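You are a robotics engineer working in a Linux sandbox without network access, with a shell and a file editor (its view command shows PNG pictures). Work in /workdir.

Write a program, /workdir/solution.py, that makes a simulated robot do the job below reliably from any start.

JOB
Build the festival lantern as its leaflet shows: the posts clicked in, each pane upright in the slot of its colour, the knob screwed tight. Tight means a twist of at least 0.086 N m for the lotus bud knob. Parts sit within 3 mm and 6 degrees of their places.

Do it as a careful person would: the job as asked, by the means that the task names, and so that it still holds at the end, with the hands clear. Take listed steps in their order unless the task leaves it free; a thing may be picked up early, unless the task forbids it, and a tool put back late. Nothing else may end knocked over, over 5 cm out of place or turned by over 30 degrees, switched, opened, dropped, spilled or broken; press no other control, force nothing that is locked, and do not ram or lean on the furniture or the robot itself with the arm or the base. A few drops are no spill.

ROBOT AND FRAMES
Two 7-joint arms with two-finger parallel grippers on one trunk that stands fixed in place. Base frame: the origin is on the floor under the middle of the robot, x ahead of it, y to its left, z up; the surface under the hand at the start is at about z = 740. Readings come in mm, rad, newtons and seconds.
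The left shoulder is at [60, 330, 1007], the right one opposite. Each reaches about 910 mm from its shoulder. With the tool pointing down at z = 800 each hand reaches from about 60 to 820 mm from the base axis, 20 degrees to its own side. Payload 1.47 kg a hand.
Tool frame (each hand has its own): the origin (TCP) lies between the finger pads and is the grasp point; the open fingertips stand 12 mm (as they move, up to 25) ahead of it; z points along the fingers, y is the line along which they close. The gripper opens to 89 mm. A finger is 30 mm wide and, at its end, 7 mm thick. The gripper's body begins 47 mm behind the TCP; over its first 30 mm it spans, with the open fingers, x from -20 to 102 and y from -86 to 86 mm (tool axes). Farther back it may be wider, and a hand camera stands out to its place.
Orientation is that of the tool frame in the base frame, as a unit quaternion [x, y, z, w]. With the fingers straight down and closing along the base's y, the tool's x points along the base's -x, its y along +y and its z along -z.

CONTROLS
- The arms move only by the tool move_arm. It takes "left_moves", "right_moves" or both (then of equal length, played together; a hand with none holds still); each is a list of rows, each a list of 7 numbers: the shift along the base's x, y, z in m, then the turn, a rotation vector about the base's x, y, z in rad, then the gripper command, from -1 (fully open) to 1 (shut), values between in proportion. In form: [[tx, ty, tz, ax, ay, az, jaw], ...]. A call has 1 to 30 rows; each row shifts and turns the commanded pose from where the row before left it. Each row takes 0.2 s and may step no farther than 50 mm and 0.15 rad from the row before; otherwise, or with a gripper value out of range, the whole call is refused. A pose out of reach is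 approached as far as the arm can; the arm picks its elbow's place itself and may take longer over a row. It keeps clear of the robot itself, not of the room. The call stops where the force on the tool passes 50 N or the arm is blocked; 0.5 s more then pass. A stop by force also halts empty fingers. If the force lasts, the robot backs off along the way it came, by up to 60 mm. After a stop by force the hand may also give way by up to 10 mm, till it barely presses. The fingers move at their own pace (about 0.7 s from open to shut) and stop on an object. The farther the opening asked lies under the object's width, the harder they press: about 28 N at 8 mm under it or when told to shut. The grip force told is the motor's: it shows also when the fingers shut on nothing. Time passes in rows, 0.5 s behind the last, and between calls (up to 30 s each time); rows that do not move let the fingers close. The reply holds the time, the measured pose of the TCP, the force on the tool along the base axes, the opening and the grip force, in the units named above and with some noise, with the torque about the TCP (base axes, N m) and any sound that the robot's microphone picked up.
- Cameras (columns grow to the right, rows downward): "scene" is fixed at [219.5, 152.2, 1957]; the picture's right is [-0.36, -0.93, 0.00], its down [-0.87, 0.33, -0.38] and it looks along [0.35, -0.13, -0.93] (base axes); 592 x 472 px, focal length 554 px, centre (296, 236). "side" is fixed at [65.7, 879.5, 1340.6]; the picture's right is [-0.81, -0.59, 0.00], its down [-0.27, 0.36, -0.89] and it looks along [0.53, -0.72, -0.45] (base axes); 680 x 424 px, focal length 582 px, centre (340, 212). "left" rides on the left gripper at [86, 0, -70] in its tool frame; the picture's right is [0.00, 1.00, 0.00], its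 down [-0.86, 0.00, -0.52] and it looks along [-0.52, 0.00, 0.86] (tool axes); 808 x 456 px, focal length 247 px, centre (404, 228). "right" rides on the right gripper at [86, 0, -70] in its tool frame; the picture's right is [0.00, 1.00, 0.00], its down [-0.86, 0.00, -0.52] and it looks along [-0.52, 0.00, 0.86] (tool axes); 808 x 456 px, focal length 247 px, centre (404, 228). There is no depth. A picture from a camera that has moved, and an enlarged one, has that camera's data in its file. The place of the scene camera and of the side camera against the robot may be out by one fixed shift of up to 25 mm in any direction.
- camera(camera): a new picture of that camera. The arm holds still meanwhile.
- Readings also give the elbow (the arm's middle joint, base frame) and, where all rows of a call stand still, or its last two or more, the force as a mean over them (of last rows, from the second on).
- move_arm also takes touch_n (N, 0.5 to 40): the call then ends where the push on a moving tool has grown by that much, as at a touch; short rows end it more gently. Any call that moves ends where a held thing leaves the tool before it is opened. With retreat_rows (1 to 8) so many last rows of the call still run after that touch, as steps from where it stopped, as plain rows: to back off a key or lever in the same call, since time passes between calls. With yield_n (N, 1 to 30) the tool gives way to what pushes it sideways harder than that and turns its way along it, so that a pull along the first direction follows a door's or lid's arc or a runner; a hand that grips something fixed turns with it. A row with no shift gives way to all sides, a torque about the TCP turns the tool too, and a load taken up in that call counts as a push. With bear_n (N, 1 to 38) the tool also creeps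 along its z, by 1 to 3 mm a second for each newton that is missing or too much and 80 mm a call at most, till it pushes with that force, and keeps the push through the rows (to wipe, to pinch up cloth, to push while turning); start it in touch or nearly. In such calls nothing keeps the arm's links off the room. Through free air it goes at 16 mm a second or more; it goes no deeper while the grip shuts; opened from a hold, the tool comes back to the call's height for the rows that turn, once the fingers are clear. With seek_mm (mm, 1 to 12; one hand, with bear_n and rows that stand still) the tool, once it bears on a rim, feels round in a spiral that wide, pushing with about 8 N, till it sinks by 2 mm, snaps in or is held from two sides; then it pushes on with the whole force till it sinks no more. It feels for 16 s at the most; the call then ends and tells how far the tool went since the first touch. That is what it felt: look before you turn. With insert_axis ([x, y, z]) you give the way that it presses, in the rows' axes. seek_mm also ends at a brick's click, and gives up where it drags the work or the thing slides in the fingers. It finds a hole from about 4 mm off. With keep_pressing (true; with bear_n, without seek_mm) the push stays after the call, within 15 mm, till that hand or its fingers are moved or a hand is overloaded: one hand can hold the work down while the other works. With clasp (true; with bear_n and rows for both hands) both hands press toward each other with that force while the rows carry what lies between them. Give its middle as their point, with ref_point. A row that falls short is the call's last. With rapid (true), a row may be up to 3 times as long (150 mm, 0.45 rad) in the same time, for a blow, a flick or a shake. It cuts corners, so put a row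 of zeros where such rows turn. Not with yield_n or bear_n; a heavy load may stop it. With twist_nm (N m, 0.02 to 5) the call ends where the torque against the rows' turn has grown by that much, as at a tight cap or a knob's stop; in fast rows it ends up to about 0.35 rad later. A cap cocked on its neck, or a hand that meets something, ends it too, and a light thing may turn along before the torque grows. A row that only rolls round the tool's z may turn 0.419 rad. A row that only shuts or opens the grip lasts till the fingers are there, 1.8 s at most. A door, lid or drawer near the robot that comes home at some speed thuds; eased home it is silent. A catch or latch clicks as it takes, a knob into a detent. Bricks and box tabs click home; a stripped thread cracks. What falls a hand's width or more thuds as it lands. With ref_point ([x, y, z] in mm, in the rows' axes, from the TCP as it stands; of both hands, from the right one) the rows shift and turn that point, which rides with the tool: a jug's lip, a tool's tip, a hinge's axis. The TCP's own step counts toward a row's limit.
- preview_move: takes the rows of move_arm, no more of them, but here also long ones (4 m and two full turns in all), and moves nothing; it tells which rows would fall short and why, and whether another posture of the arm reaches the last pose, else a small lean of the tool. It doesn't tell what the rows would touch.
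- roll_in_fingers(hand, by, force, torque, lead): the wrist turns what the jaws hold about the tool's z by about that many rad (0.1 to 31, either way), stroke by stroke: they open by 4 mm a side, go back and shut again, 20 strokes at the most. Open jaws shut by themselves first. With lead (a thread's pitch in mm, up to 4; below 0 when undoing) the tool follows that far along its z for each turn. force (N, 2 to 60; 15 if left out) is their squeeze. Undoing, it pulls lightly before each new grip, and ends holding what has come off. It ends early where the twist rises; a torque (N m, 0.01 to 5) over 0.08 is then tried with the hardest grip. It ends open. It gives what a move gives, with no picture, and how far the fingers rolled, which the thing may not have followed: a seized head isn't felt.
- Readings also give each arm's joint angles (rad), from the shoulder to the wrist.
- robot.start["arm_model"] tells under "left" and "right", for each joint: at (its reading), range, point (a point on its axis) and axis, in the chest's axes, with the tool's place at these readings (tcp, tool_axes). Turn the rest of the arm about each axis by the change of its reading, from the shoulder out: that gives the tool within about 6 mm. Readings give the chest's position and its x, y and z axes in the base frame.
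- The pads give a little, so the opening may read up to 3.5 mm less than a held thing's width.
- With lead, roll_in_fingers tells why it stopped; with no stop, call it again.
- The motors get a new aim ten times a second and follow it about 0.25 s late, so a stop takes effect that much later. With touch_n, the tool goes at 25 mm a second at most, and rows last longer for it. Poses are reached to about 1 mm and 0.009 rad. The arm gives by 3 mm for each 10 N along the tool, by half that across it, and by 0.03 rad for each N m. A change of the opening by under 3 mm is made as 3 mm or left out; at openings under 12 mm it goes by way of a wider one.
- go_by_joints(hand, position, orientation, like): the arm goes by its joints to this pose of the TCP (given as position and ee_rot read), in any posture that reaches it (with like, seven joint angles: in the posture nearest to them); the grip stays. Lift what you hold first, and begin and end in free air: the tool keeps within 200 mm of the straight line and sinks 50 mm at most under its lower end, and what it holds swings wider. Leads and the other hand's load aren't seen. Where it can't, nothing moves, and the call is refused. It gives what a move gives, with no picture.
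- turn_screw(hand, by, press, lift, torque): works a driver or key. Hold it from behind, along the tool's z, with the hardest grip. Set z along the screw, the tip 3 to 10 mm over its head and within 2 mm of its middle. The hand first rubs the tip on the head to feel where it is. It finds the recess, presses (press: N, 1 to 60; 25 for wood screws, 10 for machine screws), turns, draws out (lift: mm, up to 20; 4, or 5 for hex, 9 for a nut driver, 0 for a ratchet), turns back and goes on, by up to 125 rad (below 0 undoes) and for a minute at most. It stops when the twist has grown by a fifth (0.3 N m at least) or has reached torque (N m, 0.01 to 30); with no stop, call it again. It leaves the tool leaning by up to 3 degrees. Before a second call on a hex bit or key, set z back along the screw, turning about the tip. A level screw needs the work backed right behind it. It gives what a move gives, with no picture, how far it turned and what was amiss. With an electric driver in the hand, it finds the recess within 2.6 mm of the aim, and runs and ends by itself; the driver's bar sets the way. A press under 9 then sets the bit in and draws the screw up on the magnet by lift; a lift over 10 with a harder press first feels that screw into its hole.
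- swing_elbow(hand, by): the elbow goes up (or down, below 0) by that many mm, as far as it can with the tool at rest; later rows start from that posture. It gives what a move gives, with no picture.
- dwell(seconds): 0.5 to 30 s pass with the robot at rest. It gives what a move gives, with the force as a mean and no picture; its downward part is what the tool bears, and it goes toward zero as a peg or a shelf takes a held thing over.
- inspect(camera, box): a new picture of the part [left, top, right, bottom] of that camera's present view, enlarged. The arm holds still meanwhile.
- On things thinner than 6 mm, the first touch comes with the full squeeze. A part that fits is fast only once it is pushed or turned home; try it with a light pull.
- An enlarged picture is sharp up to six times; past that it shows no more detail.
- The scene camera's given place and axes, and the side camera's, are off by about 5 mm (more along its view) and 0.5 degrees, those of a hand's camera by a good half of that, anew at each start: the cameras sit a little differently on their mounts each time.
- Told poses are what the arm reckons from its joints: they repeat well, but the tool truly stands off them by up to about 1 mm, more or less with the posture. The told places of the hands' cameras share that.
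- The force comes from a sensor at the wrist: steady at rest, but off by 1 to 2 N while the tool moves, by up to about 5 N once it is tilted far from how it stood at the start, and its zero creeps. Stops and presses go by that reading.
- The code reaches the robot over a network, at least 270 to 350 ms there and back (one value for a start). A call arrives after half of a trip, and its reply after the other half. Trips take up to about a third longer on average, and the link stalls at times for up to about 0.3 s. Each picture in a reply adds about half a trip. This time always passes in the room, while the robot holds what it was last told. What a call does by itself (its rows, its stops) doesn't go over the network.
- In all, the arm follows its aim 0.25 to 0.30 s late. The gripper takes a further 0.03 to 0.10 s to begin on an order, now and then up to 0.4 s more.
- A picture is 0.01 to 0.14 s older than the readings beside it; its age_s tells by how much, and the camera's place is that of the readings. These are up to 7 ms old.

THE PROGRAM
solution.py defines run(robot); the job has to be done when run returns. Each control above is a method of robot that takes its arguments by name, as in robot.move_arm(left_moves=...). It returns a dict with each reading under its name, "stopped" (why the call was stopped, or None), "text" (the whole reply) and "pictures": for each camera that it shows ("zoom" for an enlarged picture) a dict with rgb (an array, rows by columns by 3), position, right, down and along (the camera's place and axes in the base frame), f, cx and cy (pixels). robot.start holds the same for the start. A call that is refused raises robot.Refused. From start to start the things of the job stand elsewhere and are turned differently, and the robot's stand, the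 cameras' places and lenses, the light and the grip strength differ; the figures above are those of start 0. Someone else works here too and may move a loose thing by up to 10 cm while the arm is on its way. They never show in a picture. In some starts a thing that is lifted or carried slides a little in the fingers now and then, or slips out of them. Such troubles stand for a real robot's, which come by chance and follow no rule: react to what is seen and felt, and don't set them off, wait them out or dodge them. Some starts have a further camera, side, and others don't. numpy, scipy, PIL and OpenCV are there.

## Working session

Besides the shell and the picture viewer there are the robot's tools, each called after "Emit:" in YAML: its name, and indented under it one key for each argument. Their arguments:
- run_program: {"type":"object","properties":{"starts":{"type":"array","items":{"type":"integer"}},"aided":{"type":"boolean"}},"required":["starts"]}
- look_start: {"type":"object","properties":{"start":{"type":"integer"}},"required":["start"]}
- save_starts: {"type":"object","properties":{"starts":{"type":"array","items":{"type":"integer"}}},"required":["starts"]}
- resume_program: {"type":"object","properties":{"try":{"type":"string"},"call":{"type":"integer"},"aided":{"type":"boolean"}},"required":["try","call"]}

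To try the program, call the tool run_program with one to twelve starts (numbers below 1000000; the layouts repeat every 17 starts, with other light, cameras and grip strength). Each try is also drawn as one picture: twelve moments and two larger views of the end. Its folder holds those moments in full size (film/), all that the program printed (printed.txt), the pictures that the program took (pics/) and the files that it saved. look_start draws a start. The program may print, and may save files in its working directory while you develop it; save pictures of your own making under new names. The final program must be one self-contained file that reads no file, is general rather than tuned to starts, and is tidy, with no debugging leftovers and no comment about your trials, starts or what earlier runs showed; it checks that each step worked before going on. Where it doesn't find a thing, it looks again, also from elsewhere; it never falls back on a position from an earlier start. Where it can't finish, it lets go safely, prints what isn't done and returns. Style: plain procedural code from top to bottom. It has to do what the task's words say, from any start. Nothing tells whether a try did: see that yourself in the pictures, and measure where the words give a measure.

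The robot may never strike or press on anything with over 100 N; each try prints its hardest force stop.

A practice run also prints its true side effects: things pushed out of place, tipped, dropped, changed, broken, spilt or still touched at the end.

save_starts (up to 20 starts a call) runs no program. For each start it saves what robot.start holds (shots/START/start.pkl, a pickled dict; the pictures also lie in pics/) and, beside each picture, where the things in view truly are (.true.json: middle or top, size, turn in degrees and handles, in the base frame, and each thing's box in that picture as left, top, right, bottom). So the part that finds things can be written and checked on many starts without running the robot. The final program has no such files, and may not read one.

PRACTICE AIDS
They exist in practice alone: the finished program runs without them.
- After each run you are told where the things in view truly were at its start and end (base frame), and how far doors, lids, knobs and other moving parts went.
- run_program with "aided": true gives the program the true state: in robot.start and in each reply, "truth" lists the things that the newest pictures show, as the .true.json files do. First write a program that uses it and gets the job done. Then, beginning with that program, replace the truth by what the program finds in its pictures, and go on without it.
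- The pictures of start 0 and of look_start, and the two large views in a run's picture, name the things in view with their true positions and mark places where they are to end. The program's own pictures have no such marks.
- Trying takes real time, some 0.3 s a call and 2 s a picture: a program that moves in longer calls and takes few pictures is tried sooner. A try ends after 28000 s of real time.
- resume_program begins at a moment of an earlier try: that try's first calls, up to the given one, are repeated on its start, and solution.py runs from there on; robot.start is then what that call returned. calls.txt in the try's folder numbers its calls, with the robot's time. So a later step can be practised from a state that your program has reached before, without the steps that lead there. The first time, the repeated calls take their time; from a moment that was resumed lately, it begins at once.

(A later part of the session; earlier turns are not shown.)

```bash
cd /workdir && cat src/90_job.py; cat src/55_survey.py
```

```text
# ---------------------------------------------------------------- the job

def put_back(thing, stations):
    """Frees the hand of a thing that could not be put where it should go."""
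    hand = thing["host"]
    for station in stations + way_stations(thing)[:3]:
        if thing["host"] == hand and thing["grip"]["places"] and put(thing, station, 0.0):
            release(thing, station, hand)
    if thing["host"] == hand:
        lay_down(thing)


def make_room(thing):
    """Moves a neighbour of a part that no grip can get at to another place in their holder."""
    def apart(pose):
        return norm(pose[0] - thing["pose"][0])

    for other in sorted(riders(thing["host"]), key=lambda other: -lean_of(other)):
        places = [station for station in way_stations(other) if apart(seat_pose(station)) > 60]
        if other is not thing and apart(other["pose"]) < 60 and plan_move(other, places):
            return bring(other, places)
    return False


def carry_on(thing, goals):
    """Carries a thing one hop nearer to the goals. Gives the station where a hand now holds it."""
    hop = plan_move(thing, goals)
    if hop is None:
        if thing["host"] in ("rack", "block"):
            make_room(thing)
        elif thing["host"] is None and not fetch(thing):
            shove(thing)
        return None
    station, hand, grip, angle, end_angle = hop
    start = thing["station"] if thing["host"] else table_station(at_rest(thing, thing["pose"]))
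    back = [] if thing["host"] or is_askew(thing) else [start]
    thing["stations"] = [start, station or goals[0]]
    if take(thing, hand, grip, angle) and (station or pass_over(thing, goals[0])) \
            and put(thing, station or goals[0], end_angle):
        return station or goals[0]
    thing["failures"].append((hand, grip["cost"]))
    if thing["host"] in HANDS:
        put_back(thing, back)
    return None


def is_ready(station):
    """Whether what a station is on sits where it should. If that has come off, it is put back."""
    root = station["host"] and root_of(THINGS[station["host"]])
    return not root or root["name"] in HOLDERS or bring(root, [root["station"]])


def bring(thing, goals, fasten=None):
    """Brings a thing to one of the goals, by way of other places if it takes another grip.
    fasten is what remains to be done there before the hand lets go."""
    for _ in range(10):
        refresh()
        if not (find_missing() and is_ready(goals[0])):
            return False
        if not fasten and any(sits_at(thing, goal) for goal in goals):
            return True
        if fasten and is_at(thing, goals[0]):
            station = goals[0] if take_hold(thing, goals[0]) else None
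        else:
            station = carry_on(thing, goals)
        if station:
            hand, arrived = thing["host"], any(station is goal for goal in goals)
            fast = arrived and fasten is not None and fasten(thing, station)
            if release(thing, station, hand) and arrived and not fasten or fast:
                return True
    return False


def slide_base():
    """Draws the base along the table to where both hands reach all round it."""
    base = THINGS["base"]
    for _ in range(4):
        refresh()
        start = base["pose"][0]
        if max(norm((start - shoulder(hand))[:2]) for hand in HANDS) < 590:
            return True
        others = cKDTree(skin_of(known_things(family(base)))[:, :2])
        spots = SITE + grid(span(100, 10), span(60, 10), [0])
        way = start + np.linspace(0.2, 1, 9)[:, None, None] * (spots - start)
        room = others.query(way[..., :2])[0] - 108
        far = np.max([norm((spots - shoulder(hand))[:, :2]) for hand in HANDS], axis=0)
        merit = (0.3 * room[-1].clip(max=50) - far.clip(min=560) - 0.1 * norm(spots - start)
                 - 1000 * (room.min(0) < min(6, others.query(start[:2])[0] - 109)))
        spot = spots[merit.argmax()]
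        if norm(spot - start) < 12:
            return True
        hand, grip, angle = plan_slide(base, spot)
        if hand is None:
            return False
        if grasp(base, hand, grip, angle):
            aim = STATE["aim"][hand]
            shift = (spot - base["pose"][0]) * (1, 1, 0) + 0.5 * UP
            play(hand, straight(aim, shifted(aim, shift), 10))
            let_go(hand, grip["opening"])
            set_pose(base, at_rest(base, base["pose"]))
            look_at(base, hand)
    return False


def upright_spots(thing):
    return [station for station in way_stations(thing) if is_upright(station["seat"])]


def stand_knob():
    """Stands the knob up while there is room round it, if a grip can get at it yet."""
    knob = THINGS["knob"]
    if not is_upright(knob["pose"]) and plan_move(knob, upright_spots(knob)):
        bring(knob, upright_spots(knob))


def mount(stations):
    """Brings the named parts to their stations, unless they are there."""
    return all(is_at(THINGS[name], station) or bring(THINGS[name], [station])
               for name, station in stations.items())


def set_pane(pane, slot):
    """Brings a pane to its slot, and straightens it as long as it tips there."""
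    for _ in range(5):
        if not bring(pane, [slot]):
            return False
        if lean_of(pane) < 3 * DEG:
            break
        straighten(pane)
    return True


def panes_stand():
    return max(map(lean_of, of_kind("pane"))) < 2.5 * DEG


def set_panes_upright(slots):
    """Straightens the panes till all stand plumb: one that leans would tip at the next jolt."""
    for plumb in np.linspace(1.1, 1.8, 15) * DEG:
        refresh()
        if not look_over_panes():
            continue
        pane = max(of_kind("pane"), key=lean_of)
        if lean_of(pane) < plumb:
            return True
        straighten(pane)
        if not set_pane(pane, slots[pane["colour"]]):
            return False
    return look_over_panes() and panes_stand()


def open_lantern():
    """Takes knob, roof and frame off, as far as they are on, and stands them on the table."""
    knob = THINGS["knob"]
    for _ in range(3):
        hand = knob["host"] == "roof" and take_hold(knob, knob["station"])
        if not hand:
            continue
        off = unscrew(knob, knob["station"])
        ease_wrist(hand)
        if off:
            put_back(knob, upright_spots(knob))
        else:
            release(knob, knob["station"], hand)
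    return knob["host"] != "roof" and all(
        cover["host"] is None and not is_askew(cover) or bring(cover, upright_spots(cover))
        for cover in (THINGS["roof"], THINGS["frame"]))


def put_on(cover, station):
    """Puts frame, roof or knob on and looks the lantern over. A roof that has spun meanwhile is
    turned back."""
    roof, knob = THINGS["roof"], THINGS["knob"]
    for tries_left in (3, 2, 1, 0):
        if not bring(cover, [station], screw if cover is knob else None):
            return False
        look_over_lantern()
        spun = roof["host"] and abs(twist_of(roof)) > (4.5 if cover is knob else 2.5) * DEG
        if not (spun and tries_left and panes_stand()):
            break
        if cover is roof or loosen(knob):
            square(roof)
    return True


def close_lantern(slots):
    """Puts frame, roof and knob on. If a pane tips meanwhile, they come off again and it is set
    upright. Gives the step that is left undone."""
    covers = {"frame": make_station("base", (142 * UP, LEVEL), 12, 24, 95),
              "roof": make_station("frame", (10 * UP, LEVEL), 32, 60, 110, 2.5, foot=22),
              "knob": make_station("roof", (44 * UP, LEVEL), 10, 25, 25, 7.7, steepest=0)}
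    for tries_left in (3, 2, 1, 0):
        if not (open_lantern() and set_panes_upright(slots)):
            break
        for name, station in covers.items():
            if not put_on(THINGS[name], station):
                return f"the {name}"
            if (tries_left or name == "knob") and not panes_stand():
                break
        else:
            return None if abs(twist_of(THINGS["roof"])) < 6 * DEG else "setting the roof square"
    return "setting the panes upright"


def build():
    """The leaflet's steps in their order. Gives the first that is left undone."""
    if not survey():
        return "finding the parts"
    stand_knob()
    light = {"lamp": make_station("base", (PLATE * UP, LEVEL), 7.6, 26, 28),
             "drum": make_station("lamp", (38 * UP, LEVEL), 18, 72, 32, 2.5, foot=38)}
    if not mount(light):
        return "the lamp and its shadow drum"
    slide_base()
    stand_knob()
    sockets = [make_station("base", socket, 13.6, 145, 20, 6.0, steepest=0) for socket in SOCKETS]
    sockets.sort(key=lambda socket: -norm(seat_pose(socket)[0] - shoulder("left")))
    for socket in sockets:
        post = min(of_kind("post"), key=lambda post: (post["host"] == "base",
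                                                      norm(post["pose"][0] - shoulder("left"))))
        if not (bring(post, [socket], press) and mount(light)):
            return "the posts"
    slots = {colour: make_station("base", STATE["slots"][colour], 13.0, 148, 40, 6.0)
             for colour in PANE_ORDER}
    for colour, slot in slots.items():
        pane = next(pane for pane in of_kind("pane") if pane["colour"] == colour)
        if not (set_pane(pane, slot) and mount(light)):
            return f"the {colour} pane"
    return close_lantern(slots)


def run(robot):
    take_stock(robot)
    for hand in HANDS:
        go_by_joints(hand, parking_pose(hand))
    try:
        undone = build()
    except (robot.Refused, ValueError, IndexError, cv2.error) as error:
        undone = f"the step at hand ({error})"
    for hand in HANDS:
        for thing in riders(hand):
            lay_down(thing)
    for hand in HANDS:
        park(hand)
    print("The lantern is built." if undone is None else f"Not done: {undone}, and what follows.")
# ---------------------------------------------------------------- the survey

BLOCK_HOLES = [(hole, LEVEL) for hole in grid((-40, 0, 40), (-20, 20), [5])]
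RACK_SLOTS = [(vec(0, 35 * k - 87.5, 6), LEVEL) for k in range(6)]
SOCKETS = [(corner, LEVEL) for corner in ring_of(POST_RING, PLATE)]
SLOTS = [(spin((60 * k + 30) * DEG) @ vec(SLOT_RING, 0, PLATE), spin((60 * k + 120) * DEG))
         for k in range(6)]


def fixed_cameras():
    return [camera for camera in ("scene", "side") if camera in STATE["mounts"]]


def loose_things():
    return [thing for thing in THINGS.values() if thing["host"] is None]


def list_things():
    for kind in ("leaflet", "base", "roof", "frame", "rack", "block", "drum", "lamp", "knob"):
        add_thing(kind, kind)
    for k, (hole, slot) in enumerate(zip(BLOCK_HOLES, RACK_SLOTS)):
        for kind, holder, seat in (("post", "block", hole), ("pane", "rack", slot)):
            thing = add_thing(f"{kind} {k + 1}", kind, seat, holder)
            thing["station"] = holder_station(holder, seat)


def lookouts():
    """Views to search in, one after the other: the fixed cameras, then the hands from above."""
    for camera in fixed_cameras():
        yield photo(camera)
    for hand in HANDS:
        park(hand)
    for camera in fixed_cameras():
        yield photo(camera)
    for hand in HANDS:
        for x, y in ((480, 120), (640, 120), (640, 400), (400, 400)):
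            if travel(hand, (vec(x, SIDE[hand] * y, 1090), tool_axes(0, 0.5))):
                yield photo(hand)
        park(hand)


def find_lost(things):
    """Searches for those of the things that are lost, from one place after another."""
    views = lookouts()
    while any(thing["lost"] for thing in things):
        view = next(views, None)
        if view is None:
            return False
        for thing in things:
            if thing["lost"]:
                find(thing, view)
    return True


def find_twist(thing, views):
    """Turns a six-sided thing about its hub as the views show it best."""
    if thing["shape"]["fold"] == 6:
        turns = np.outer(span(30 * DEG, DEG), thing["pose"][1][:, 2])
        scores = sum(sweep(thing, view, np.zeros((1, 3)), turns, 2.0, 150, 250) for view in views)
        set_pose(thing, pivoted(thing["pose"], turn(turns[scores.argmax()]), pivot_of(thing)))


def fit_seated(thing, station, views):
    """Fits a thing that should be at a station, and what carries it. False if it is not there.
    The knob may be anywhere up its thread, and the roof may have spun on its stud."""
    fold, fits = thing["shape"]["fold"], []
    turned = heading((seat_pose(station)[1].T @ thing["pose"][1])[:, 0])
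    turned -= wrap(turned, 2 * math.pi / fold) if fold else 0
    for gap in (0, 2, 4, 6) if thing["kind"] == "knob" else (0,):
        set_pose(thing, compose(seat_pose(station), (gap * UP, spin(turned))))
        thing.update(host=station["host"], station=station, lost=False)
        (find_twist if thing["kind"] == "roof" else find_lean)(thing, views)
        thing["host"] = None
        fit(views, [resting(root_of(THINGS[station["host"]]), 2.0), in_holder(thing)])
        fits.append((evidence([thing], views)[0], thing["pose"]))
    set_pose(thing, max(fits, key=lambda pair: pair[0])[1])
    there = borne_out([thing], views)
    thing.update(host=station["host"] if there else None, lost=not there)
    if there:
        level_out(root_of(thing))
    return there


def level_out(thing):
    """Sets a thing and its riders to the heights at which they must rest, if they are near them.
    The arm knows heights better than pictures tell them."""
    rest = seat_pose(thing["station"]) if thing["host"] else at_rest(thing, thing["pose"])
    drop = thing["pose"][0][2] - rest[0][2]
    if abs(drop) < 1.5:
        set_pose(thing, shifted(thing["pose"], -drop * UP))
    for rider in riders(thing["name"]):
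        level_out(rider)


def share_in_sight(view, things):
    """How much of what the view could show of the things is not hidden by anything else."""
    clear = dict(view, grippers={}, balls=np.zeros((0, 4)), alone=True)
    return len(edges_in_sight(view, things, 9999)[0]) / max(
        len(edges_in_sight(clear, things, 9999)[0]), 1) * in_picture(view, skin_of(things)).mean()


def refresh(reach=5.0, least=5.0):
    """Checks in the scene camera that the loose things in sight still are where they were."""
    view = photo("scene")
    for thing in loose_things():
        if thing["lost"] or is_askew(thing) or share_in_sight(view, family(thing)) < 0.7:
            continue
        before = thing["pose"]
        if not settle_on(thing, view, [before], reach, 0.03):
            close = photo("scene", room_round(family(thing), 20))
            if not (close and settle_on(thing, close, [before], reach, 0.03)):
                find(thing, view, middle_of(thing), 140)
        if norm(thing["pose"][0] - before[0]) < least:
            set_pose(thing, before)


def sight_base(camera):
    """The base's pose as a camera shows it, free in every way, with the weights of that pose."""
    base = THINGS["base"]
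    start, view = base["pose"], photo(camera, room_round([base], 30))
    if view is None or share_in_sight(view, [base]) < 0.4:
        return []
    search(base, [view], 35, 0.1)
    found, best, sighting = base["pose"], 0.0, []
    for depth in span(8 if camera in HANDS else 24, 4 if camera in HANDS else 12):
        set_pose(base, shifted(found, depth * unit(found[0] - view["told"][0])))
        spread = fit([view], [(base, base["pose"][0], freedom([15] * 3, [1.0] * 3))],
                     (3, 2.5, 1.5, 1.0, 0.7, 0.7, 0.7))
        spread += np.linalg.inv(freedom([0.4] * 3, [0.1] * 3))
        share = evidence([base], [view])[0]
        if share > best and borne_out([base], [view]):
            best, sighting = share, [(view, compose(invert(eye_of(view)), base["pose"]),
                                      np.linalg.cholesky(np.linalg.inv(spread)).T)]
    set_pose(base, start)
    return sighting


def solve_mounts(sightings):
    """Sets how each camera really sits, so that all sightings agree on one base on the table."""
    cameras, base = list(STATE["mounts"]), THINGS["base"]
    slack = np.concatenate([[3 if camera in HANDS else 15] * 3 + [0.4 * DEG] * 3
                            for camera in cameras])

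    def unpack(numbers):
        mounts = {camera: (six[:3], turn(six[3:]))
                  for camera, six in zip(cameras, (numbers[3:] * slack).reshape(-1, 6))}
        return (vec(*numbers[:2], TABLE), spin(numbers[2] * DEG)), mounts

    def misfits(numbers):
        (position, axes), mounts = unpack(numbers)
        rows = [numbers[3:]]
        for view, seen, weights in sightings:
            pose = compose(compose(view["told"], mounts[view["camera"]]), seen)
            rows.append(weights @ np.r_[pose[0] - position, turn_of(pose[1] @ axes.T)])
        return np.concatenate(rows)

    first = np.r_[base["pose"][0][:2], heading(base["pose"][1][:, 0]) / DEG, 0 * slack]
    solution = least_squares(misfits, first, loss="soft_l1", f_scale=2)
    if (np.abs(solution.fun[len(slack):]).reshape(-1, 6).max(1) > 5).sum() > 2:
        return False
    pose, STATE["mounts"] = unpack(solution.x)
    shift = (pose[0] - base["pose"][0]) * (1, 1, 0)
    for thing in loose_things():
        set_pose(thing, shifted(thing["pose"], shift))
    set_pose(base, pose)
    return True


def calibrate():
    """Looks at the base with every camera, the hands' from several sides, to learn their mounts."""
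    sightings = [sighting for camera in fixed_cameras() for sighting in sight_base(camera)]
    for hand in HANDS:
        toward = (THINGS["base"]["pose"][0] - shoulder(hand)) * (1, 1, 0)
        bearing, count = heading(toward), len(sightings)
        for lean, roll, height in ((0.1, 1.3, 205), (0.7, 0, 190), (0.1, -1.3, 205), (0, 0, 190)):
            spot = shoulder(hand) + unit(toward) * min(norm(toward) - 15, 640 + 120 * lean)
            axes = tool_axes(bearing, lean) @ spin(roll)
            if travel(hand, (vec(*spot[:2], TABLE + height), axes)):
                sightings += sight_base(hand)
        park(hand)
        if len(sightings) < count + 3:
            return False
    return solve_mounts(sightings)


def read_colours():
    """Tells the panes' colours, and the colours of the base's slots."""
    panes, rack, base = of_kind("pane"), THINGS["rack"], THINGS["base"]
    views = [photo(camera, room_round(panes, 10)) for camera in fixed_cameras()]
    views = [view for view in views if view]
    settle_on(rack, views[0], [rack["pose"]], 8, 0.03)
    for pane in panes:
        find_lean(pane, views[:1])
    fit(views, [in_holder(pane) for pane in panes], (4, 2.5, 1.5, 1.0))
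    bar = grid(range(-26, 27, 2), (-1, 0, 1), [118])
    for pane, colour in zip(panes, sort_colours([carry(p["pose"], bar) for p in panes], views)):
        pane["colour"] = colour
    view = photo("scene", room_round([base], 10))
    fit([view], [resting(base)])
    rails = grid(range(-24, 25, 2), (-5.2, 5.2), [11.8])
    patches = [carry(compose(base["pose"], slot), rails) for slot in SLOTS]
    STATE["slots"] = dict(zip(sort_colours(patches, [view]), SLOTS))


def in_holder(thing):
    """A part that stands in a hole or slot with some play, as fit takes it."""
    shifts, turns = {"pane": ([2.5, 0.7, 0.3], [1.5, 0.3, 1.2]),
                     "roof": ([0.7, 0.7, 0.3], [2.0, 2.0, 1.0]),
                     "knob": ([1.5, 1.5, 2.0], [1.0, 1.0, 0.01]),
                     }.get(thing["kind"], ([0.7, 0.7, 0.3], [2.0, 2.0, 0.01]))
    return thing, thing["pose"][0], freedom(shifts, turns, thing["pose"][1])


def find_lean(thing, views):
    """Leans a pane in its slot, or a post in its hole, as the views show it best."""
    foot, axes = seat_pose(thing["station"])
    if thing["kind"] == "pane":
        foot = foot + np.clip((thing["pose"][0] - foot) @ axes[:, 0], -9, 9) * axes[:, 0]
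        axes = axes @ spin(0 if axes[:, 0] @ thing["pose"][1][:, 0] > 0 else math.pi)
        turns = np.outer(span(8 * DEG, 0.5 * DEG), axes[:, 0])
    elif thing["kind"] == "post" and evidence([thing], views)[0] < 0.7:
        turns = grid(span(8, 1), span(8, 1), [0]) * DEG
    else:
        return
    set_pose(thing, (foot, axes))
    scores = sum(sweep(thing, view, np.zeros((1, 3)), turns, 1.0, 200, 250) for view in views)
    set_pose(thing, (foot, turn(turns[scores.argmax()]) @ axes))


def mean_leans(panes, take_views):
    """Leans the panes as three looks show them on average, for a free pane may be rocking."""
    ups = np.zeros((len(panes), 3))
    for _ in range(3):
        views = take_views()
        fit(views, [resting(THINGS["base"], 1.5)])
        for up, pane in zip(ups, panes):
            find_lean(pane, views)
        fit(views, [resting(THINGS["base"], 0.1)] + [in_holder(pane) for pane in panes])
        ups += [pane["pose"][1][:, 2] for pane in panes]
    for up, pane in zip(ups, panes):
        foot, axes = pane["pose"]
        set_pose(pane, (foot, align(axes[:, 2], unit(up)) @ axes))
    level_out(THINGS["base"])


def look_over_panes():
    """Measures from right above the open lantern how its panes lean. False if it can't."""
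    base = THINGS["base"]
    hand = min(HANDS, key=lambda hand: norm(tool_pose(hand)[0] - base["pose"][0]))
    axes = tool_axes(heading(base["pose"][0] - shoulder(hand)), 0.54)
    STATE["opening"][hand] = OPEN
    if not (park(other_hand(hand))
            and travel(hand, (base["pose"][0] + 340 * UP - axes @ vec(86, 0, -70), axes))):
        return False
    mean_leans(of_kind("pane"), lambda: [photo(hand, room_round(family(base), 10))])
    return True


def lean_of(thing):
    return math.acos(min(thing["pose"][1][2, 2], 1))


def survey():
    """Finds everything and learns how the cameras sit."""
    list_things()
    for _ in range(3):
        if not find_lost(loose_things()):
            return False
        if calibrate():
            refresh(12, 0)
            read_colours()
            return True
        for thing in THINGS.values():
            thing["lost"] = True
    return False
```

```bash
cd /workdir; cat src/50_find.py; sed -n 1,62p runs/048_start82/log.txt | cut -c1-150
```

```text
# ---------------------------------------------------------------- finding things

def lying(height, tilt):
    """A pose on the table with z nearly along x."""
    return vec(0, 0, TABLE + height), turn(vec(0, math.pi / 2 + tilt * DEG, 0))


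def resting_poses(kind):
    """The ways in which a thing may rest on the table."""
    standing = vec(0, 0, TABLE), LEVEL
    return {"knob": [lying(12, -3.8), standing], "post": [lying(6, 0)],
            "lamp": [standing, lying(15, 0)], "drum": [standing, lying(27, 0)],
            "pane": [(vec(0, 0, TABLE + 2.5), lying(0, 0)[1] @ spin(math.pi / 2))],
            }.get(kind, [standing])


def place_middle(thing, pose, spot):
    """Puts the thing at the pose, shifted till its middle is over the spot."""
    middle = carry(pose, thing["shape"]["middle"])
    set_pose(thing, shifted(pose, vec(spot[0] - middle[0], spot[1] - middle[1], 0)))


def at_rest(thing, pose):
    """The nearest pose to this one in which the thing rests on the table."""
    rest = max(resting_poses(thing["kind"]), key=lambda rest: -abs(rest[1][2, 2] - pose[1][2, 2]))
    up = pose[1][2]
    if is_upright(rest):
        level = UP
    elif thing["shape"]["fold"]:
        level = np.sign(up[1]) * vec(0, 1, 0)
    else:
        level = unit(up * (1, 1, 0)) * math.sqrt(1 - rest[1][2, 2] ** 2) + rest[1][2, 2] * UP
    return vec(*pose[0][:2], rest[0][2]), pose[1] @ align(level, up)


def is_askew(thing):
    """Whether a loose thing leans or lies on something, and so is not at rest on the table."""
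    skin = thing["shape"]["skin"]
    off = carry(at_rest(thing, thing["pose"]), skin) - carry(thing["pose"], skin)
    return thing["host"] is None and norm(off).max() > 3.5


def unexplained(view, things):
    """The view with the arms, the known things and all beyond the table painted over as wood."""
    table = project(view, grid(range(210, 1091, 20), range(-670, 671, 20), [TABLE]))
    bare = np.zeros(view["rgb"].shape[:2], np.uint8)
    cv2.fillConvexPoly(bare, cv2.convexHull(table.clip(-9999, 9999).astype(np.int32)), 1)
    around = unit(grid(*[(-1, -0.4, 0.4, 1)] * 3))
    for cloud in ([skin_of([thing]) for thing in known_things(things)]
                  + [ball[:3] + ball[3] * around for ball in view["balls"]]):
        cloud = cloud[pixel_size(view, cloud) * view["f"] > 25]
        if len(cloud):
            hull = cv2.convexHull(project(view, cloud).round().astype(np.int32))
            cv2.fillConvexPoly(bare, hull, 0)
            cv2.polylines(bare, [hull], True, 0, 3)
    rgb = np.where(bare[..., None], view["rgb"], np.float32([130, 98, 66]))
    return dict(view, rgb=rgb, maps={}, grippers={}, balls=np.zeros((0, 4)), alone=True)


def candidates(thing, view, pose, near, reach):
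    """Poses like this one, within reach of a spot, at which the view has the thing's colours."""
    shape = thing["shape"]
    step = float(np.clip(shape["radius"] / 9, 5, 20))
    spots = grid(np.arange(220, 1080, step), np.arange(-670, 670, step), [TABLE])
    spots = spots[(norm(spots[:, :2] - near[:2]) < reach) & in_picture(view, spots)]
    if not len(spots):
        return []
    centre = spots[norm(spots - spots.mean(0)).argmin()]
    place_middle(thing, pose, centre)
    pose, middle = thing["pose"], middle_of(thing)
    rough = sweep(thing, view, spots - centre, [0 * UP], step, 30)[0]
    spots = spots[np.argsort(-rough)[:1500]]
    fold = shape["fold"] if is_upright(pose) else 1
    yaws = span(math.pi / fold, max(2 * step / shape["radius"], 0.2))[1:] if fold else [0.0]
    if thing["kind"] == "leaflet":
        yaws = span(0.8, 0.1)
    scores = sweep(thing, view, spots - centre, np.outer(yaws, UP), step / 2, 100)
    best, poses = scores.max(0), []
    while len(poses) < 3 and best.max() > max(0.12, 0.6 * scores.max()):
        k = best.argmax()
        poses.append(shifted(pivoted(pose, spin(yaws[scores[:, k].argmax()]), middle),
                             spots[k] - centre))
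        best[norm(spots - spots[k]) < 0.8 * shape["radius"]] = 0
    return poses


def borne_out(things, views):
    edges, colours, count = evidence(things, views)
    return count >= 20 and edges > 0.45 and colours > 0.25 and edges + colours > 0.9


def merit_of(thing, views):
    """How well the views agree with a thing as it is posed, for choosing between poses."""
    still = np.zeros((1, 3))
    return evidence(firm_family(thing), views)[0] + np.mean(
        [sweep(thing, view, still, still, 1.0, 150, 250) for view in views])


def settle_on(thing, view, poses, reach, swing):
    """Fits a resting thing from each of these poses, the likeliest first. Keeps the best fit if
    the view bears it out."""
    members, start, scored = family(thing), thing["pose"], []
    for pose in poses:
        set_pose(thing, at_rest(thing, pose))
        search(thing, [view], reach, swing)
        fit([view], [resting(thing)])
        scored.append((merit_of(thing, [view]) - 0.03 * bool(scored), thing["pose"], view["error"]))
    _, pose, view["error"] = max(scored, key=lambda row: row[0])
    set_pose(thing, pose)
    if not (borne_out(members, [view]) or borne_out(firm_family(thing), [view])):
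        set_pose(thing, start)
        return False
    for member in members:
        member["lost"] = False
    return True


def settle_anyhow(thing, view):
    """Fits a thing that is about where it is posed, but may stand or lie in any way."""
    rests, start = resting_poses(thing["kind"]), thing["pose"]
    if len(rests) == 1 and is_upright(rests[0]):
        return settle_on(thing, view, [start], 10, 0.1)
    eye, poses = eye_of(view)[0], [start]
    ray = middle_of(thing) - eye
    for position, axes in rests:
        height = carry((position, axes), thing["shape"]["middle"])[2]
        for yaw in np.arange(1 if is_upright((position, axes)) else 4) * math.pi / 2:
            place_middle(thing, (position, spin(yaw) @ axes),
                         eye + ray * (height - eye[2]) / min(ray[2], -1))
            poses.append(thing["pose"])
    set_pose(thing, start)
    return settle_on(thing, view, poses, 12, 0.85)


def likely_rests(thing, view, near, reach):
    """The three likeliest poses at rest on the table within reach of a spot, as (score, pose)."""
    start, scored = thing["pose"], []
    blank = unexplained(view, family(thing))
    for rest in resting_poses(thing["kind"]):
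        rest = rest[0], spin(heading(start[1][:, 0]) * is_upright(rest)) @ rest[1]
        for pose in candidates(thing, blank, rest, near, reach):
            set_pose(thing, pose)
            scored.append((search(thing, [view], thing["shape"]["radius"] / 3, 0.2),
                           thing["pose"]))
    set_pose(thing, start)
    return sorted(scored, key=lambda pair: -pair[0])[:3]


def find(thing, view, near=ORIGIN[0], reach=2000.0):
    """Looks for a thing on all the table that the view shows, then closely at likely spots."""
    start = thing["pose"]
    for score, pose in likely_rests(thing, view, near, reach):
        set_pose(thing, pose)
        close = photo(view["camera"], room_round(family(thing), 20)) if score > 0.3 else None
        if close and settle_anyhow(thing, close):
            return True
    set_pose(thing, start)
    return False


def sort_colours(patches, views):
    """Gives each patch of points one of the panes' six colours."""
    costs = np.zeros((len(patches), 6))
    for row, points in zip(costs, patches):
        rgb = [sample(view["rgb"], project(view, points[in_sight(view, points, known_things())]))
               for view in views]
        tints = chroma(np.vstack(rgb))
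        if len(tints):
            row += [np.percentile(colour_distance(tints, colour), 35) for colour in PANE_ORDER]
    return [PANE_ORDER[k] for k in linear_sum_assignment(costs)[1]]


#1 t4 go_by_joints l0  [ 419.9  700.4 1039.8] F [ 0.2  0.1 -0.2] T [-10  30 -10] w 88.9 0.1  
#2 t8 go_by_joints r0  [ 419.9 -700.6 1040.4] F [ 0.  -0.2  0. ] T [40 10  0] w 88.9 0.1  
CHECKPOINT 2 survey 
> survey
 > find_lost [leaflet base roof frame rack block]
  > find leaflet view:scene
   fit [1] scene leaflet [853.5 268.2 740. ] yaw -2.2 z [-0.  0.] moved [-0.6 -0.2 -0. ] 0.0deg ev 0.95 0.63 400
  < find True 
  > find base view:scene
   fit [2] scene base [681.   66.9 740.2] yaw -35.0 z [-0.1 -0. ] moved [-6.6 -1.6  0.2] 0.4deg ev 0.71 0.77 400
  < find True 
  > find roof view:scene
   fit [3] scene roof [ 651.2 -358.4  740.2] yaw 8.8 z [-0.1  0. ] moved [-7.3  6.1  0.2] 0.4deg ev 0.93 0.86 400
  < find True 
  > find frame view:scene
   fit [4] scene frame [660.4 419.3 740.2] yaw 22.7 z [-0.1 -0.1] moved [ -8.6 -10.2   0.2] 0.2deg ev 0.85 0.75 400
  < find True 
  > find rack view:scene
   fit [5] scene rack [ 732.  -144.6  740. ] yaw 78.2 z [-0.  0.] moved [-0.5 -0.1  0. ] 0.6deg ev 0.51 0.31 400
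  < find False 
  > find block view:scene
   fit [6] scene block [616.5 242.7 740.2] yaw 3.4 z [ 0. -0.] moved [-4.2 -3.7  0.2] 0.6deg ev 0.70 0.59 331
  < find True 
  > find drum view:scene
   fit [7] scene drum [469.2 109.3 740.1] yaw -0.0 z [-0. -0.] moved [-0.9 -1.2  0.1] 0.0deg ev 0.85 0.42 365
   fit [8] scene drum [470. 110. 740.] yaw -0.0 z [ 0. -0.] moved [ 0.6  0.3 -0. ] 0.0deg ev 0.87 0.44 365
   fit [9] scene drum [454.4 133.5 766.9] yaw -46.4 z [ 39.5 -41.5] moved [ 0.3  1.2 -0.1] 0.1deg ev 0.47 0.30 326
   fit [10] scene drum [474.6  85.6 766.9] yaw 89.9 z [ 0.  57.3] moved [ 0.8 -0.2 -0.1] 0.0deg ev 0.44 0.27 312
   fit [11] scene drum [492.6  92.8 767. ] yaw -48.5 z [-38.9  42.1] moved [-0.1  0.5 -0. ] 0.8deg ev 0.51 0.29 338
   fit [12] scene drum [473.4 136.  767. ] yaw 90.7 z [  0.1 -57.3] moved [ 0.5  0.3 -0. ] 0.1deg ev 0.41 0.29 338
  < find True (3s)
  > find lamp view:scene
   fit [13] scene lamp [513.5 241.8 740.1] yaw -0.0 z [ 0. -0.] moved [-0.8 -2.3  0.1] 0.0deg ev 0.99 0.71 266
   fit [14] scene lamp [513.4 241.5 740.1] yaw -0.0 z [ 0. -0.] moved [-0.5 -0.5  0.1] 0.0deg ev 0.99 0.71 266
   fit [15] scene lamp [495.5 230.1 755. ] yaw 39.2 z [45.6 34.7] moved [-1.2  1.1 -0. ] 1.0deg ev 0.33 0.28 400
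   fit [16] scene lamp [500.4 230.3 755. ] yaw -135.5 z [39.9 41.1] moved [-0.3  0.3 -0. ] 0.7deg ev 0.45 0.30 400
   fit [17] scene lamp [558.6 254.5 755. ] yaw 139.5 z [-57.   -5.4] moved [-0.7 -0.1  0. ] 2.0deg ev 0.50 0.30 400
   fit [18] scene lamp [527.8 293.1 755. ] yaw -103.2 z [-11.3 -56.2] moved [-0.1  0.6 -0. ] 0.8deg ev 0.26 0.25 400
  < find True (2s)
  > find knob view:scene
   fit [19] scene knob [419.9 325.3 752. ] yaw -179.5 z [-57.2  -0.5] moved [-0.2 -0.9  0. ] 0.5deg ev 0.99 0.87 186
   fit [20] scene knob [387.3 330.7 752. ] yaw -19.1 z [ 54.  -18.7] moved [-0.4 -1.   0. ] 3.8deg ev 0.51 0.76 184
   fit [21] scene knob [419.1 315.9 752. ] yaw 154.8 z [-51.7  24.3] moved [-0.5  1.7  0. ] 5.9deg ev 0.58 0.73 187
   fit [22] scene knob [420.1 325.  752. ] yaw -179.5 z [-57.2  -0.5] moved [-0.8 -0.   0. ] 0.5deg ev 0.98 0.87 186
   fit [23] scene knob [416.2 331.3 752.1] yaw -155.8 z [-52.1 -23.4] moved [-0.1 -3.5  0.1] 6.9deg ev 0.48 0.73 196
   fit [24] scene knob [408.8 324.  740. ] yaw -0.0 z [ 0. -0.] moved [ 0.7 -0.3 -0. ] 0.0deg ev 0.38 0.72 102
  < find True 
  > find rack view:side
   fit [25] side rack [703.1 140.1 740. ] yaw 17.6 z [-0.  0.] moved [-1.   0.8 -0. ] 0.8deg ev 0.42 0.22 200
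  < find True 
 < find_lost True (13s)
 > calibrate
  sight scene base [680.2  66.3 760.5] yaw -35.4 z [-0.2 -0.3]
  > travel left [660.2  75.8 945. ]
   #17 t35  l25  [660.8  75.5 944.5] F [0.4 0.  0.3] T [ 10  50 -10] w 88.9 0.1  
  < travel True 
  sight left base [670.2  49.1 745.9] yaw -35.1 z [-0.2 -0.2]
  > travel left [667.2  72.8 930. ]
   #19 t41  l17  [666.9  72.2 931.2] F [ 0.1 -0.1  0.4] T [30 30  0] w 88.9 0.1  
  < travel True 
  sight left base [670.5  51.8 746.8] yaw -35.2 z [-0. -0.]
  > travel left [660.2  75.8 945. ]
```

```bash
cd /workdir && cat src/40_vision.py
```

```text
# ---------------------------------------------------------------- pictures

def camera_pose(picture):
    axes = np.array([picture["right"], picture["down"], picture["along"]], float).T
    return vec(*picture["position"]), Rotation.from_matrix(axes).as_matrix()


def make_view(camera, picture):
    """A picture with its camera's data, colour-balanced on the table's wood."""
    view = {"camera": camera, "told": camera_pose(picture), "error": ORIGIN, "f": picture["f"],
            "centre": vec(picture["cx"], picture["cy"]) - 0.5, "maps": {},
            "rgb": np.asarray(picture["rgb"], np.float32), **robot_in_view(camera)}
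    if camera not in STATE["gains"]:
        table = grid(range(260, 1000, 12), range(-620, 620, 12), [TABLE])
        table = table[in_sight(view, table, [])]
        if len(table) > 50:
            wood = np.median(sample(view["rgb"], project(view, table)), axis=0)
            STATE["gains"][camera] = (vec(130, 98, 66) / wood).astype(np.float32)
    view["rgb"] = view["rgb"] * STATE["gains"].get(camera, 1)
    return view


def robot_in_view(camera):
    """The grippers as boxes and the arms as balls, for telling what they hide from a camera."""
    grippers, balls = {}, np.zeros((0, 4))
    for hand in HANDS:
        boxes = hand_boxes(STATE[hand + "_width"])
        if hand == camera:
            boxes = boxes[:9]
        else:
            middles, radii = arm_balls(hand, np.array([STATE[hand + "_joint angles"]]))
            balls = np.r_[balls, np.c_[middles[0], radii + 10]]
        planes = [np.r_[np.c_[-LEVEL, low], np.c_[LEVEL, -high]] for low, high in boxes]
        grippers[hand] = np.array(planes), tool_pose(hand)
    return {"grippers": grippers, "balls": balls}


def eye_of(view):
    return compose(compose(view["told"], STATE["mounts"][view["camera"]]), view["error"])


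def project(view, points):
    seen = carry(invert(eye_of(view)), points)
    return view["centre"] + view["f"] * seen[..., :2] / np.maximum(seen[..., 2:], 1)


def pixel_size(view, points):
    return np.maximum(carry(invert(eye_of(view)), points)[..., 2], 1) / view["f"]


def sample(image, pixels):
    """The image's values at any array of pixels; zero outside it."""
    flat = pixels.reshape(-1, 2).astype(np.float32)
    rows = np.resize(flat, (len(flat) // 1000 + 1, 1000, 2))
    values = cv2.remap(image, rows, None, cv2.INTER_LINEAR).reshape(-1, *image.shape[2:])
    return values[:len(flat)].reshape(pixels.shape[:-1] + image.shape[2:])


def photo(camera, points=None):
    """A new view; with points, enlarged to the part that holds them. None if they are not in it."""
    if points is None:
        return make_view(camera, STATE["robot"].camera(camera=camera)["pictures"][camera])
    lens = lens_of(camera)
    size = vec(*lens["rgb"].shape[1::-1])
    pixels = project(lens, points)
    low, high = np.clip(pixels.min(0), 0, size), np.clip(pixels.max(0), 0, size)
    if (high - low).min() < 4:
        return None
    half = np.maximum((high - low) / 2 + 3, size / 12)
    box = np.r_[np.maximum((low + high) / 2 - half, 0), np.minimum((low + high) / 2 + half, size)]
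    reply = STATE["robot"].inspect(camera=camera, box=[int(edge) for edge in box])
    return make_view(camera, reply["pictures"]["zoom"])


def lens_of(camera):
    """A camera's first view, moved to where the camera and the arms are now."""
    first = STATE["first views"][camera]
    if camera in HANDS:
        first = lens_at(first, tool_pose(camera))
    return dict(first, **robot_in_view(camera))


def lens_at(view, tool):
    """A hand's view as it would be with the tool at another pose."""
    planes, pose = view["grippers"][view["camera"]]
    return dict(view, told=compose(tool, compose(invert(pose), view["told"])),
                grippers={**view["grippers"], view["camera"]: (planes, tool)})


def room_round(things, margin):
    """Points that enclose the things with a margin."""
    skin = skin_of(things)
    return (skin[thinned(len(skin), 300), None] + margin * np.r_[LEVEL, -LEVEL]).reshape(-1, 3)


# ---------------------------------------------------------------- what a camera can see

def behind(solids, pose, points, eye):
    """Which points are hidden from the eye by convex solids that stand at the pose."""
    points, eye = carry(invert(pose), points), carry(invert(pose), eye)
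    at_point = (solids[..., :3] @ points.T + solids[..., 3:] + 0.3).astype(np.float32)
    at_eye = (solids[..., :3] @ eye + solids[..., 3] + 0.3).astype(np.float32)[..., None]
    crossing = at_point / (at_point - at_eye + 1e-6)
    enters = np.where(at_point > 0, np.where(at_eye > 0, 2, crossing), 0).max(1)
    leaves = np.where(at_eye > 0, crossing, 1).min(1)
    return (enters < leaves).any(0)


def passes_balls(balls, points, eye):
    """For each ball (middle, radius) and each point: whether the line of sight meets the ball."""
    rays, middles = points - eye, balls[:, :3] - eye
    lengths, along = (rays * rays).sum(1), middles @ rays.T
    share = np.clip(along / lengths, 0, 1)
    gaps = (middles * middles).sum(1)[:, None] - 2 * share * along + share ** 2 * lengths
    return gaps < balls[:, 3:] ** 2


def in_picture(view, points):
    pixels = project(view, points)
    inside = ((pixels > 4) & (pixels < vec(*view["rgb"].shape[1::-1]) - 5)).all(1)
    return inside & (pixel_size(view, points) * view["f"] > 25)


def in_sight(view, points, things):
    """Which points lie in the picture and are hidden neither by the things nor by the robot."""
    eye = eye_of(view)[0]
    seen = in_picture(view, points) & ~passes_balls(view["balls"], points, eye).any(0)
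    blocks = [(planes, tool, tool[0], 190) for planes, tool in view["grippers"].values()]
    blocks += [(thing["shape"]["solids"], thing["pose"], middle_of(thing), thing["shape"]["radius"])
               for thing in things]
    balls = np.reshape([[*middle, radius] for _, _, middle, radius in blocks], (-1, 4))
    for (solids, pose, _, _), near in zip(blocks, passes_balls(balls, points, eye)):
        near &= seen
        if near.any():
            seen[near] = ~behind(solids, pose, points[near], eye)
    return seen


def with_others(view, things):
    """The things and all else that may hide them."""
    return things if view.get("alone") else things + known_things(things)


def outline(thing, eye):
    """Points with directions on the thing's edges and, as the eye sees them, its round sides."""
    shape, eye = thing["shape"], carry(invert(thing["pose"]), eye)
    middles, radius, slope = shape["rods"][:, :3], shape["rods"][:, 3], shape["rods"][:, 4]
    to_eye = eye - middles
    cosine = (radius + slope * to_eye[:, 2]) / np.maximum(norm(to_eye[:, :2]), 1e-6)
    edges = [shape["edges"]]
    for side in (-1, 1):
        angle = np.arctan2(to_eye[:, 1], to_eye[:, 0]) + side * np.arccos(np.clip(cosine, -1, 1))
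        outward = np.c_[np.cos(angle), np.sin(angle), 0 * angle]
        edges.append(np.c_[middles + radius[:, None] * outward,
                           unit(slope[:, None] * outward + UP)][np.abs(cosine) < 0.9])
    edges = np.vstack(edges)
    return carry(thing["pose"], edges[:, :3]), edges[:, 3:] @ thing["pose"][1].T


def edges_in_sight(view, things, most):
    """Edge points that the view shows, with the normals of the planes through them and the eye."""
    eye = eye_of(view)[0]
    points, directions = map(np.vstack, zip(*[outline(thing, eye) for thing in things]))
    normals = np.cross(directions, unit(points - eye))
    keep = np.flatnonzero((norm(normals) > 0.25) & in_picture(view, points))
    keep = keep[thinned(len(keep), 2 * most)]
    keep = keep[in_sight(view, points[keep], with_others(view, things))]
    keep = keep[thinned(len(keep), most)]
    return points[keep], unit(normals[keep])


def dots_in_sight(view, things, most):
    """Points of the things' skins that the view shows, with their colours' numbers."""
    rows, total = [], sum(len(thing["shape"]["dots"]) for thing in things)
    for thing in things:
        dots = thing["shape"]["dots"]
        dots = dots[:4 * most * len(dots) // total + 1]
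        points, normals = carry(thing["pose"], dots[:, :3]), dots[:, 3:6] @ thing["pose"][1].T
        colours = dots[:, 6].copy()
        if thing["colour"]:
            colours[:] = COLOUR_NAMES.index(thing["colour"])
        facing = (normals * unit(eye_of(view)[0] - points)).sum(1) > 0.15
        rows.append(np.c_[points, colours][facing])
    rows = np.vstack(rows)
    rows = rows[in_sight(view, rows[:, :3], with_others(view, things))]
    rows = rows[thinned(len(rows), most)]
    return rows[:, :3], rows[:, 3].astype(int)


def across_edges(view, normals):
    """The direction in the picture across each edge."""
    return unit((normals @ eye_of(view)[1])[:, :2])


# ---------------------------------------------------------------- colours and edges

def chroma(rgb):
    logs = np.log(rgb + 12)
    return logs[..., :2] - logs[..., 1:]


def colour_distance(tints, name):
    if name == "dyed":
        return np.min([colour_distance(tints, colour) for colour in PANE_ORDER], axis=0)
    dull, strong = np.reshape(COLOURS[name], (2, 2)).astype(np.float32)
    share = np.clip((tints - dull) @ (strong - dull) / norm(strong - dull) ** 2, 0, 1)
    return norm(tints - dull - share[..., None] * (strong - dull))


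def likeness(tints, name):
    """From 0 to 1, how much these tints are of this colour rather than of the table's."""
    own, wood = (1 / (1 + (colour_distance(tints, n) / 0.12) ** 2) for n in (name, "wood"))
    if name == "wood":
        return own
    foreign = np.clip(1 - 2.5 * wood, 0, 1)
    return 0.8 * own ** 2 / (own ** 2 + wood ** 2 + 0.05) + 0.2 * foreign


def shrunk(image, factor):
    small = cv2.resize(image, None, fx=1 / factor, fy=1 / factor, interpolation=cv2.INTER_AREA)
    return cv2.GaussianBlur(small, (0, 0), 0.6)


def shrink_for(view, point, step):
    """By what factor a view is shrunk so that a pixel at the point is about a step wide."""
    return int(np.clip(step / pixel_size(view, point), 1, min(view["rgb"].shape[:2]) / 4))


def scaled_map(view, name, shrink):
    """A colour's likeness, or the edges' doubled directions, in the view shrunk by a factor."""
    maps = view["maps"]
    if (name, shrink) not in maps and name == "edges":
        logs = np.log(shrunk(view["rgb"], shrink) + 25)
        across, down = cv2.Sobel(logs, -1, 1, 0) / 8, cv2.Sobel(logs, -1, 0, 1) / 8
        field = np.dstack([(across ** 2 - down ** 2).sum(2), (2 * across * down).sum(2)])
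        maps[name, shrink] = cv2.GaussianBlur(field / (norm(field)[..., None] + 0.004), (0, 0), 0.5)
    elif (name, shrink) not in maps:
        first = 2 if shrink > 3 else 1
        if (name, -first) not in maps:
            maps[name, -first] = likeness(chroma(shrunk(view["rgb"], first)), name)
        maps[name, shrink] = shrunk(maps[name, -first].astype(np.float32), shrink / first)
    return maps[name, shrink]


def sample_map(view, name, shrink, pixels):
    return sample(scaled_map(view, name, shrink), (pixels + 0.5) / shrink - 0.5)


def edge_offsets(view, points, normals, reach):
    """How far, in mm across each edge, the picture shows it from its place; and if it does."""
    if "smooth" not in view["maps"]:
        view["maps"]["smooth"] = np.log(cv2.GaussianBlur(view["rgb"], (0, 0), 0.8) + 25)
    pixels, across = project(view, points), across_edges(view, normals)
    size = pixel_size(view, points) * norm((normals @ eye_of(view)[1])[:, :2])
    width = np.maximum(reach / size, 1.2)
    steps = np.linspace(-2, 2, 33)
    line = pixels[:, None] + (width[:, None] * steps)[..., None] * across[:, None]
    slope = 0
    for aside in (-1.5, 0, 1.5):
        here = line + aside * (across[:, ::-1] * (1, -1))[:, None]
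        half = (np.maximum(width / 8, 0.8)[:, None] * across)[:, None]
        slope = slope + (sample(view["maps"]["smooth"], here + half)
                         - sample(view["maps"]["smooth"], here - half)) / 3
    slope = norm(slope)
    before, middle, after = slope[:, :-2], slope[:, 1:-1], slope[:, 2:]
    peaks = (middle > before) & (middle >= after) & (middle > 0.03)
    merit = peaks * np.minimum(middle, 0.3) * np.exp(-steps[1:-1] ** 2)
    best = np.arange(len(points)), merit.argmax(1)
    fine = 0.5 * (before - after)[best] / np.minimum((before - 2 * middle + after)[best], -1e-6)
    return (steps[1:-1][best[1]] + np.clip(fine, -1, 1) / 8) * width * size, peaks[best]


def evidence(things, views):
    """The shares of the things' edges and colours that the views bear out; the edges' count."""
    found, alike = [np.zeros(0)], [np.zeros(0)]
    for view in views:
        points, normals = edges_in_sight(view, things, 400)
        dots, colours = dots_in_sight(view, things, 200)
        if len(points) < 8 or not len(dots):
            continue
        offsets, seen = edge_offsets(view, points, normals, 1.0)
        found.append(seen & (np.abs(offsets) < 0.45 + 0.5 * pixel_size(view, points)))
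        tints = chroma(sample(view["rgb"], project(view, dots)))
        alike += [likeness(tints[colours == c], COLOUR_NAMES[c]) for c in set(colours)]
    found, alike = np.concatenate(found), np.concatenate(alike)
    return (found.mean(), alike.mean(), len(found)) if len(found) else (0.0, 0.0, 0)


# ---------------------------------------------------------------- fitting shapes to pictures

def pivot_of(thing):
    """What a thing turns about: the finger pads, its foot in a holder, or else its middle."""
    if thing["host"] in HANDS:
        return carry(tool_pose(thing["host"]), vec(0, 0, 12))
    return thing["pose"][0] if thing["host"] else middle_of(thing)


def surround(view, things, margin):
    """Points that the view shows just outside the things' outline."""
    skin, eye = skin_of(things), eye_of(view)
    seen = carry(invert(eye), skin[thinned(len(skin), 400)])
    depth = max(seen[:, 2].mean(), 1)
    flat = seen[:, :2] / np.maximum(seen[:, 2:], 1) * depth
    around = ring_of(1, 0, 24)[:, :2]
    farthest = flat[(around @ flat.T).argmax(1)] + margin * around
    farthest = np.r_[farthest, (farthest + np.roll(farthest, 1, 0)) / 2]
    return carry(eye, np.c_[farthest, np.full(48, depth)])


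def sweep(thing, view, shifts, turns, step, most_dots, most_edges=0):
    """Scores the thing at each shift and each turn about its pivot."""
    start, pivot = thing["pose"], pivot_of(thing)
    members = family(thing) if step > 1.2 else firm_family(thing)
    shrink = shrink_for(view, middle_of(thing), step)
    scores = np.zeros((len(turns), len(shifts)))
    for row, rotation in zip(scores, turns):
        set_pose(thing, pivoted(start, turn(rotation), pivot))
        dots, colours = dots_in_sight(view, members, most_dots)
        for colour in set(colours):
            pixels = project(view, dots[colours == colour] + shifts[:, None])
            row += sample_map(view, COLOUR_NAMES[colour], shrink, pixels).sum(1) / (len(dots) + 5)
        if thing["host"] is None:
            pixels = project(view, surround(view, members, 3 + step) + shifts[:, None])
            row += 0.4 * (sample_map(view, "wood", shrink, pixels).mean(1) - 1)
        if most_edges:
            points, normals = edges_in_sight(view, members, most_edges)
            x, y = across_edges(view, normals).T
            field = sample_map(view, "edges", shrink, project(view, points + shifts[:, None]))
            row += (field * np.c_[x * x - y * y, 2 * x * y]).sum((1, 2)) / (len(points) + 10)
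    set_pose(thing, start)
    return scores


def search(thing, views, reach, swing):
    """Moves a thing to its best place within the reach and swing, and gives the score.

    A resting thing moves in the table's plane, a held one in that of the finger pads."""
    radius, fold, axes = thing["shape"]["radius"], thing["shape"]["fold"], LEVEL
    if thing["host"] in HANDS:
        axes = tool_pose(thing["host"])[1][:, [2, 0, 1]]
    elif is_upright(thing["pose"]):
        swing = min(swing, math.pi / fold) if fold else 0.0
    finest = max(1.0, 0.7 * pixel_size(views[0], middle_of(thing)))
    while True:
        step = max(reach / 11, swing * radius / 28, finest)
        shifts = grid(span(reach, step), span(reach, step), [0]) @ axes.T
        turns = np.outer(span(swing, 2 * step / radius), axes[:, 2])
        scores = np.mean([sweep(thing, view, shifts, turns, step, 150, 250) for view in views], 0)
        row, column = np.unravel_index(scores.argmax(), scores.shape)
        set_pose(thing, shifted(pivoted(thing["pose"], turn(turns[row]), pivot_of(thing)),
                                shifts[column]))
        if step <= finest:
            return scores.max()
        reach, swing = min(reach, 2 * step), min(swing, 4 * step / radius)


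def freedom(shifts, turns, axes=LEVEL):
    """How far something may be off: mm along and degrees about these axes, as a weight matrix."""
    weights = np.zeros((6, 6))
    weights[:3, :3] = axes / np.square(shifts) @ axes.T
    weights[3:, 3:] = axes / np.square(np.multiply(turns, DEG)) @ axes.T
    return weights


def fit(views, free, reaches=(2.5, 1.5, 1.0, 0.7, 0.7)):
    """Fits things to the edges in the views by robust least squares.

    free lists (thing, pivot, freedom); each thing's riders go with it. Each view may be a little
    off as well, the first hand's least. Gives the covariance of the things' poses."""
    weights = [weight for _, _, weight in free]
    for view in views:
        shift, angle = (0.8, 0.15) if view["camera"] in HANDS else (2.0, 0.1)
        if view["camera"] == views[0]["camera"] in HANDS:
            shift, angle = 0.1, 0.03
        weights.append(freedom([shift] * 3, [angle] * 3))
        view["error"] = ORIGIN
    prior = np.zeros((6 * len(weights), 6 * len(weights)))
    for k, weight in enumerate(weights):
        prior[6 * k:6 * k + 6, 6 * k:6 * k + 6] = weight
    pivots = [carry(invert(thing["pose"]), pivot) for thing, pivot, _ in free]
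    moved = np.zeros(len(prior))
    for reach in reaches:
        matrix, pull = prior.copy(), -prior @ moved
        for (v, view), (k, (thing, _, _)) in itertools.product(enumerate(views), enumerate(free)):
            points, normals = edges_in_sight(view, firm_family(thing), 500)
            if len(points) < 8:
                continue
            offsets, seen = edge_offsets(view, points, normals, reach)
            eye, size = eye_of(view), pixel_size(view, points)
            rows = np.zeros((len(points), len(weights), 6))
            rows[:, k] = np.c_[normals, np.cross(points - carry(thing["pose"], pivots[k]), normals)]
            rows[:, len(free) + v] = -np.c_[normals @ eye[1],
                                            np.cross(points - eye[0], normals) @ eye[1]]
            rows = rows.reshape(len(points), -1)
            trust = seen / (1 + (offsets / np.maximum(0.5 * reach, 0.5 * size)) ** 2)
            trust *= min(0.5, 60 / len(points)) / (0.2 ** 2 + (0.4 * size) ** 2)
            matrix += rows.T * trust @ rows
            pull += rows.T @ (trust * offsets)
        step = np.linalg.solve(matrix, pull)
        moved += step
        changes = [(change[:3], turn(change[3:])) for change in step.reshape(-1, 6)]
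        for (thing, _, _), pivot, (shift, rotation) in zip(free, pivots, changes):
            pose = pivoted(thing["pose"], rotation, carry(thing["pose"], pivot))
            set_pose(thing, shifted(pose, shift))
        for view, change in zip(views, changes[len(free):]):
            view["error"] = compose(view["error"], change)
    return np.linalg.inv(matrix)[:6 * len(free), :6 * len(free)]


def resting(thing, reach=6.0):
    """A thing that is free only to shift and turn on what it stands on, as fit takes it."""
    yaw = 0.01 if is_upright(thing["pose"]) and not thing["shape"]["fold"] else 8
    return thing, middle_of(thing), freedom([reach, reach, 0.3], [0.08, 0.08, yaw])
```

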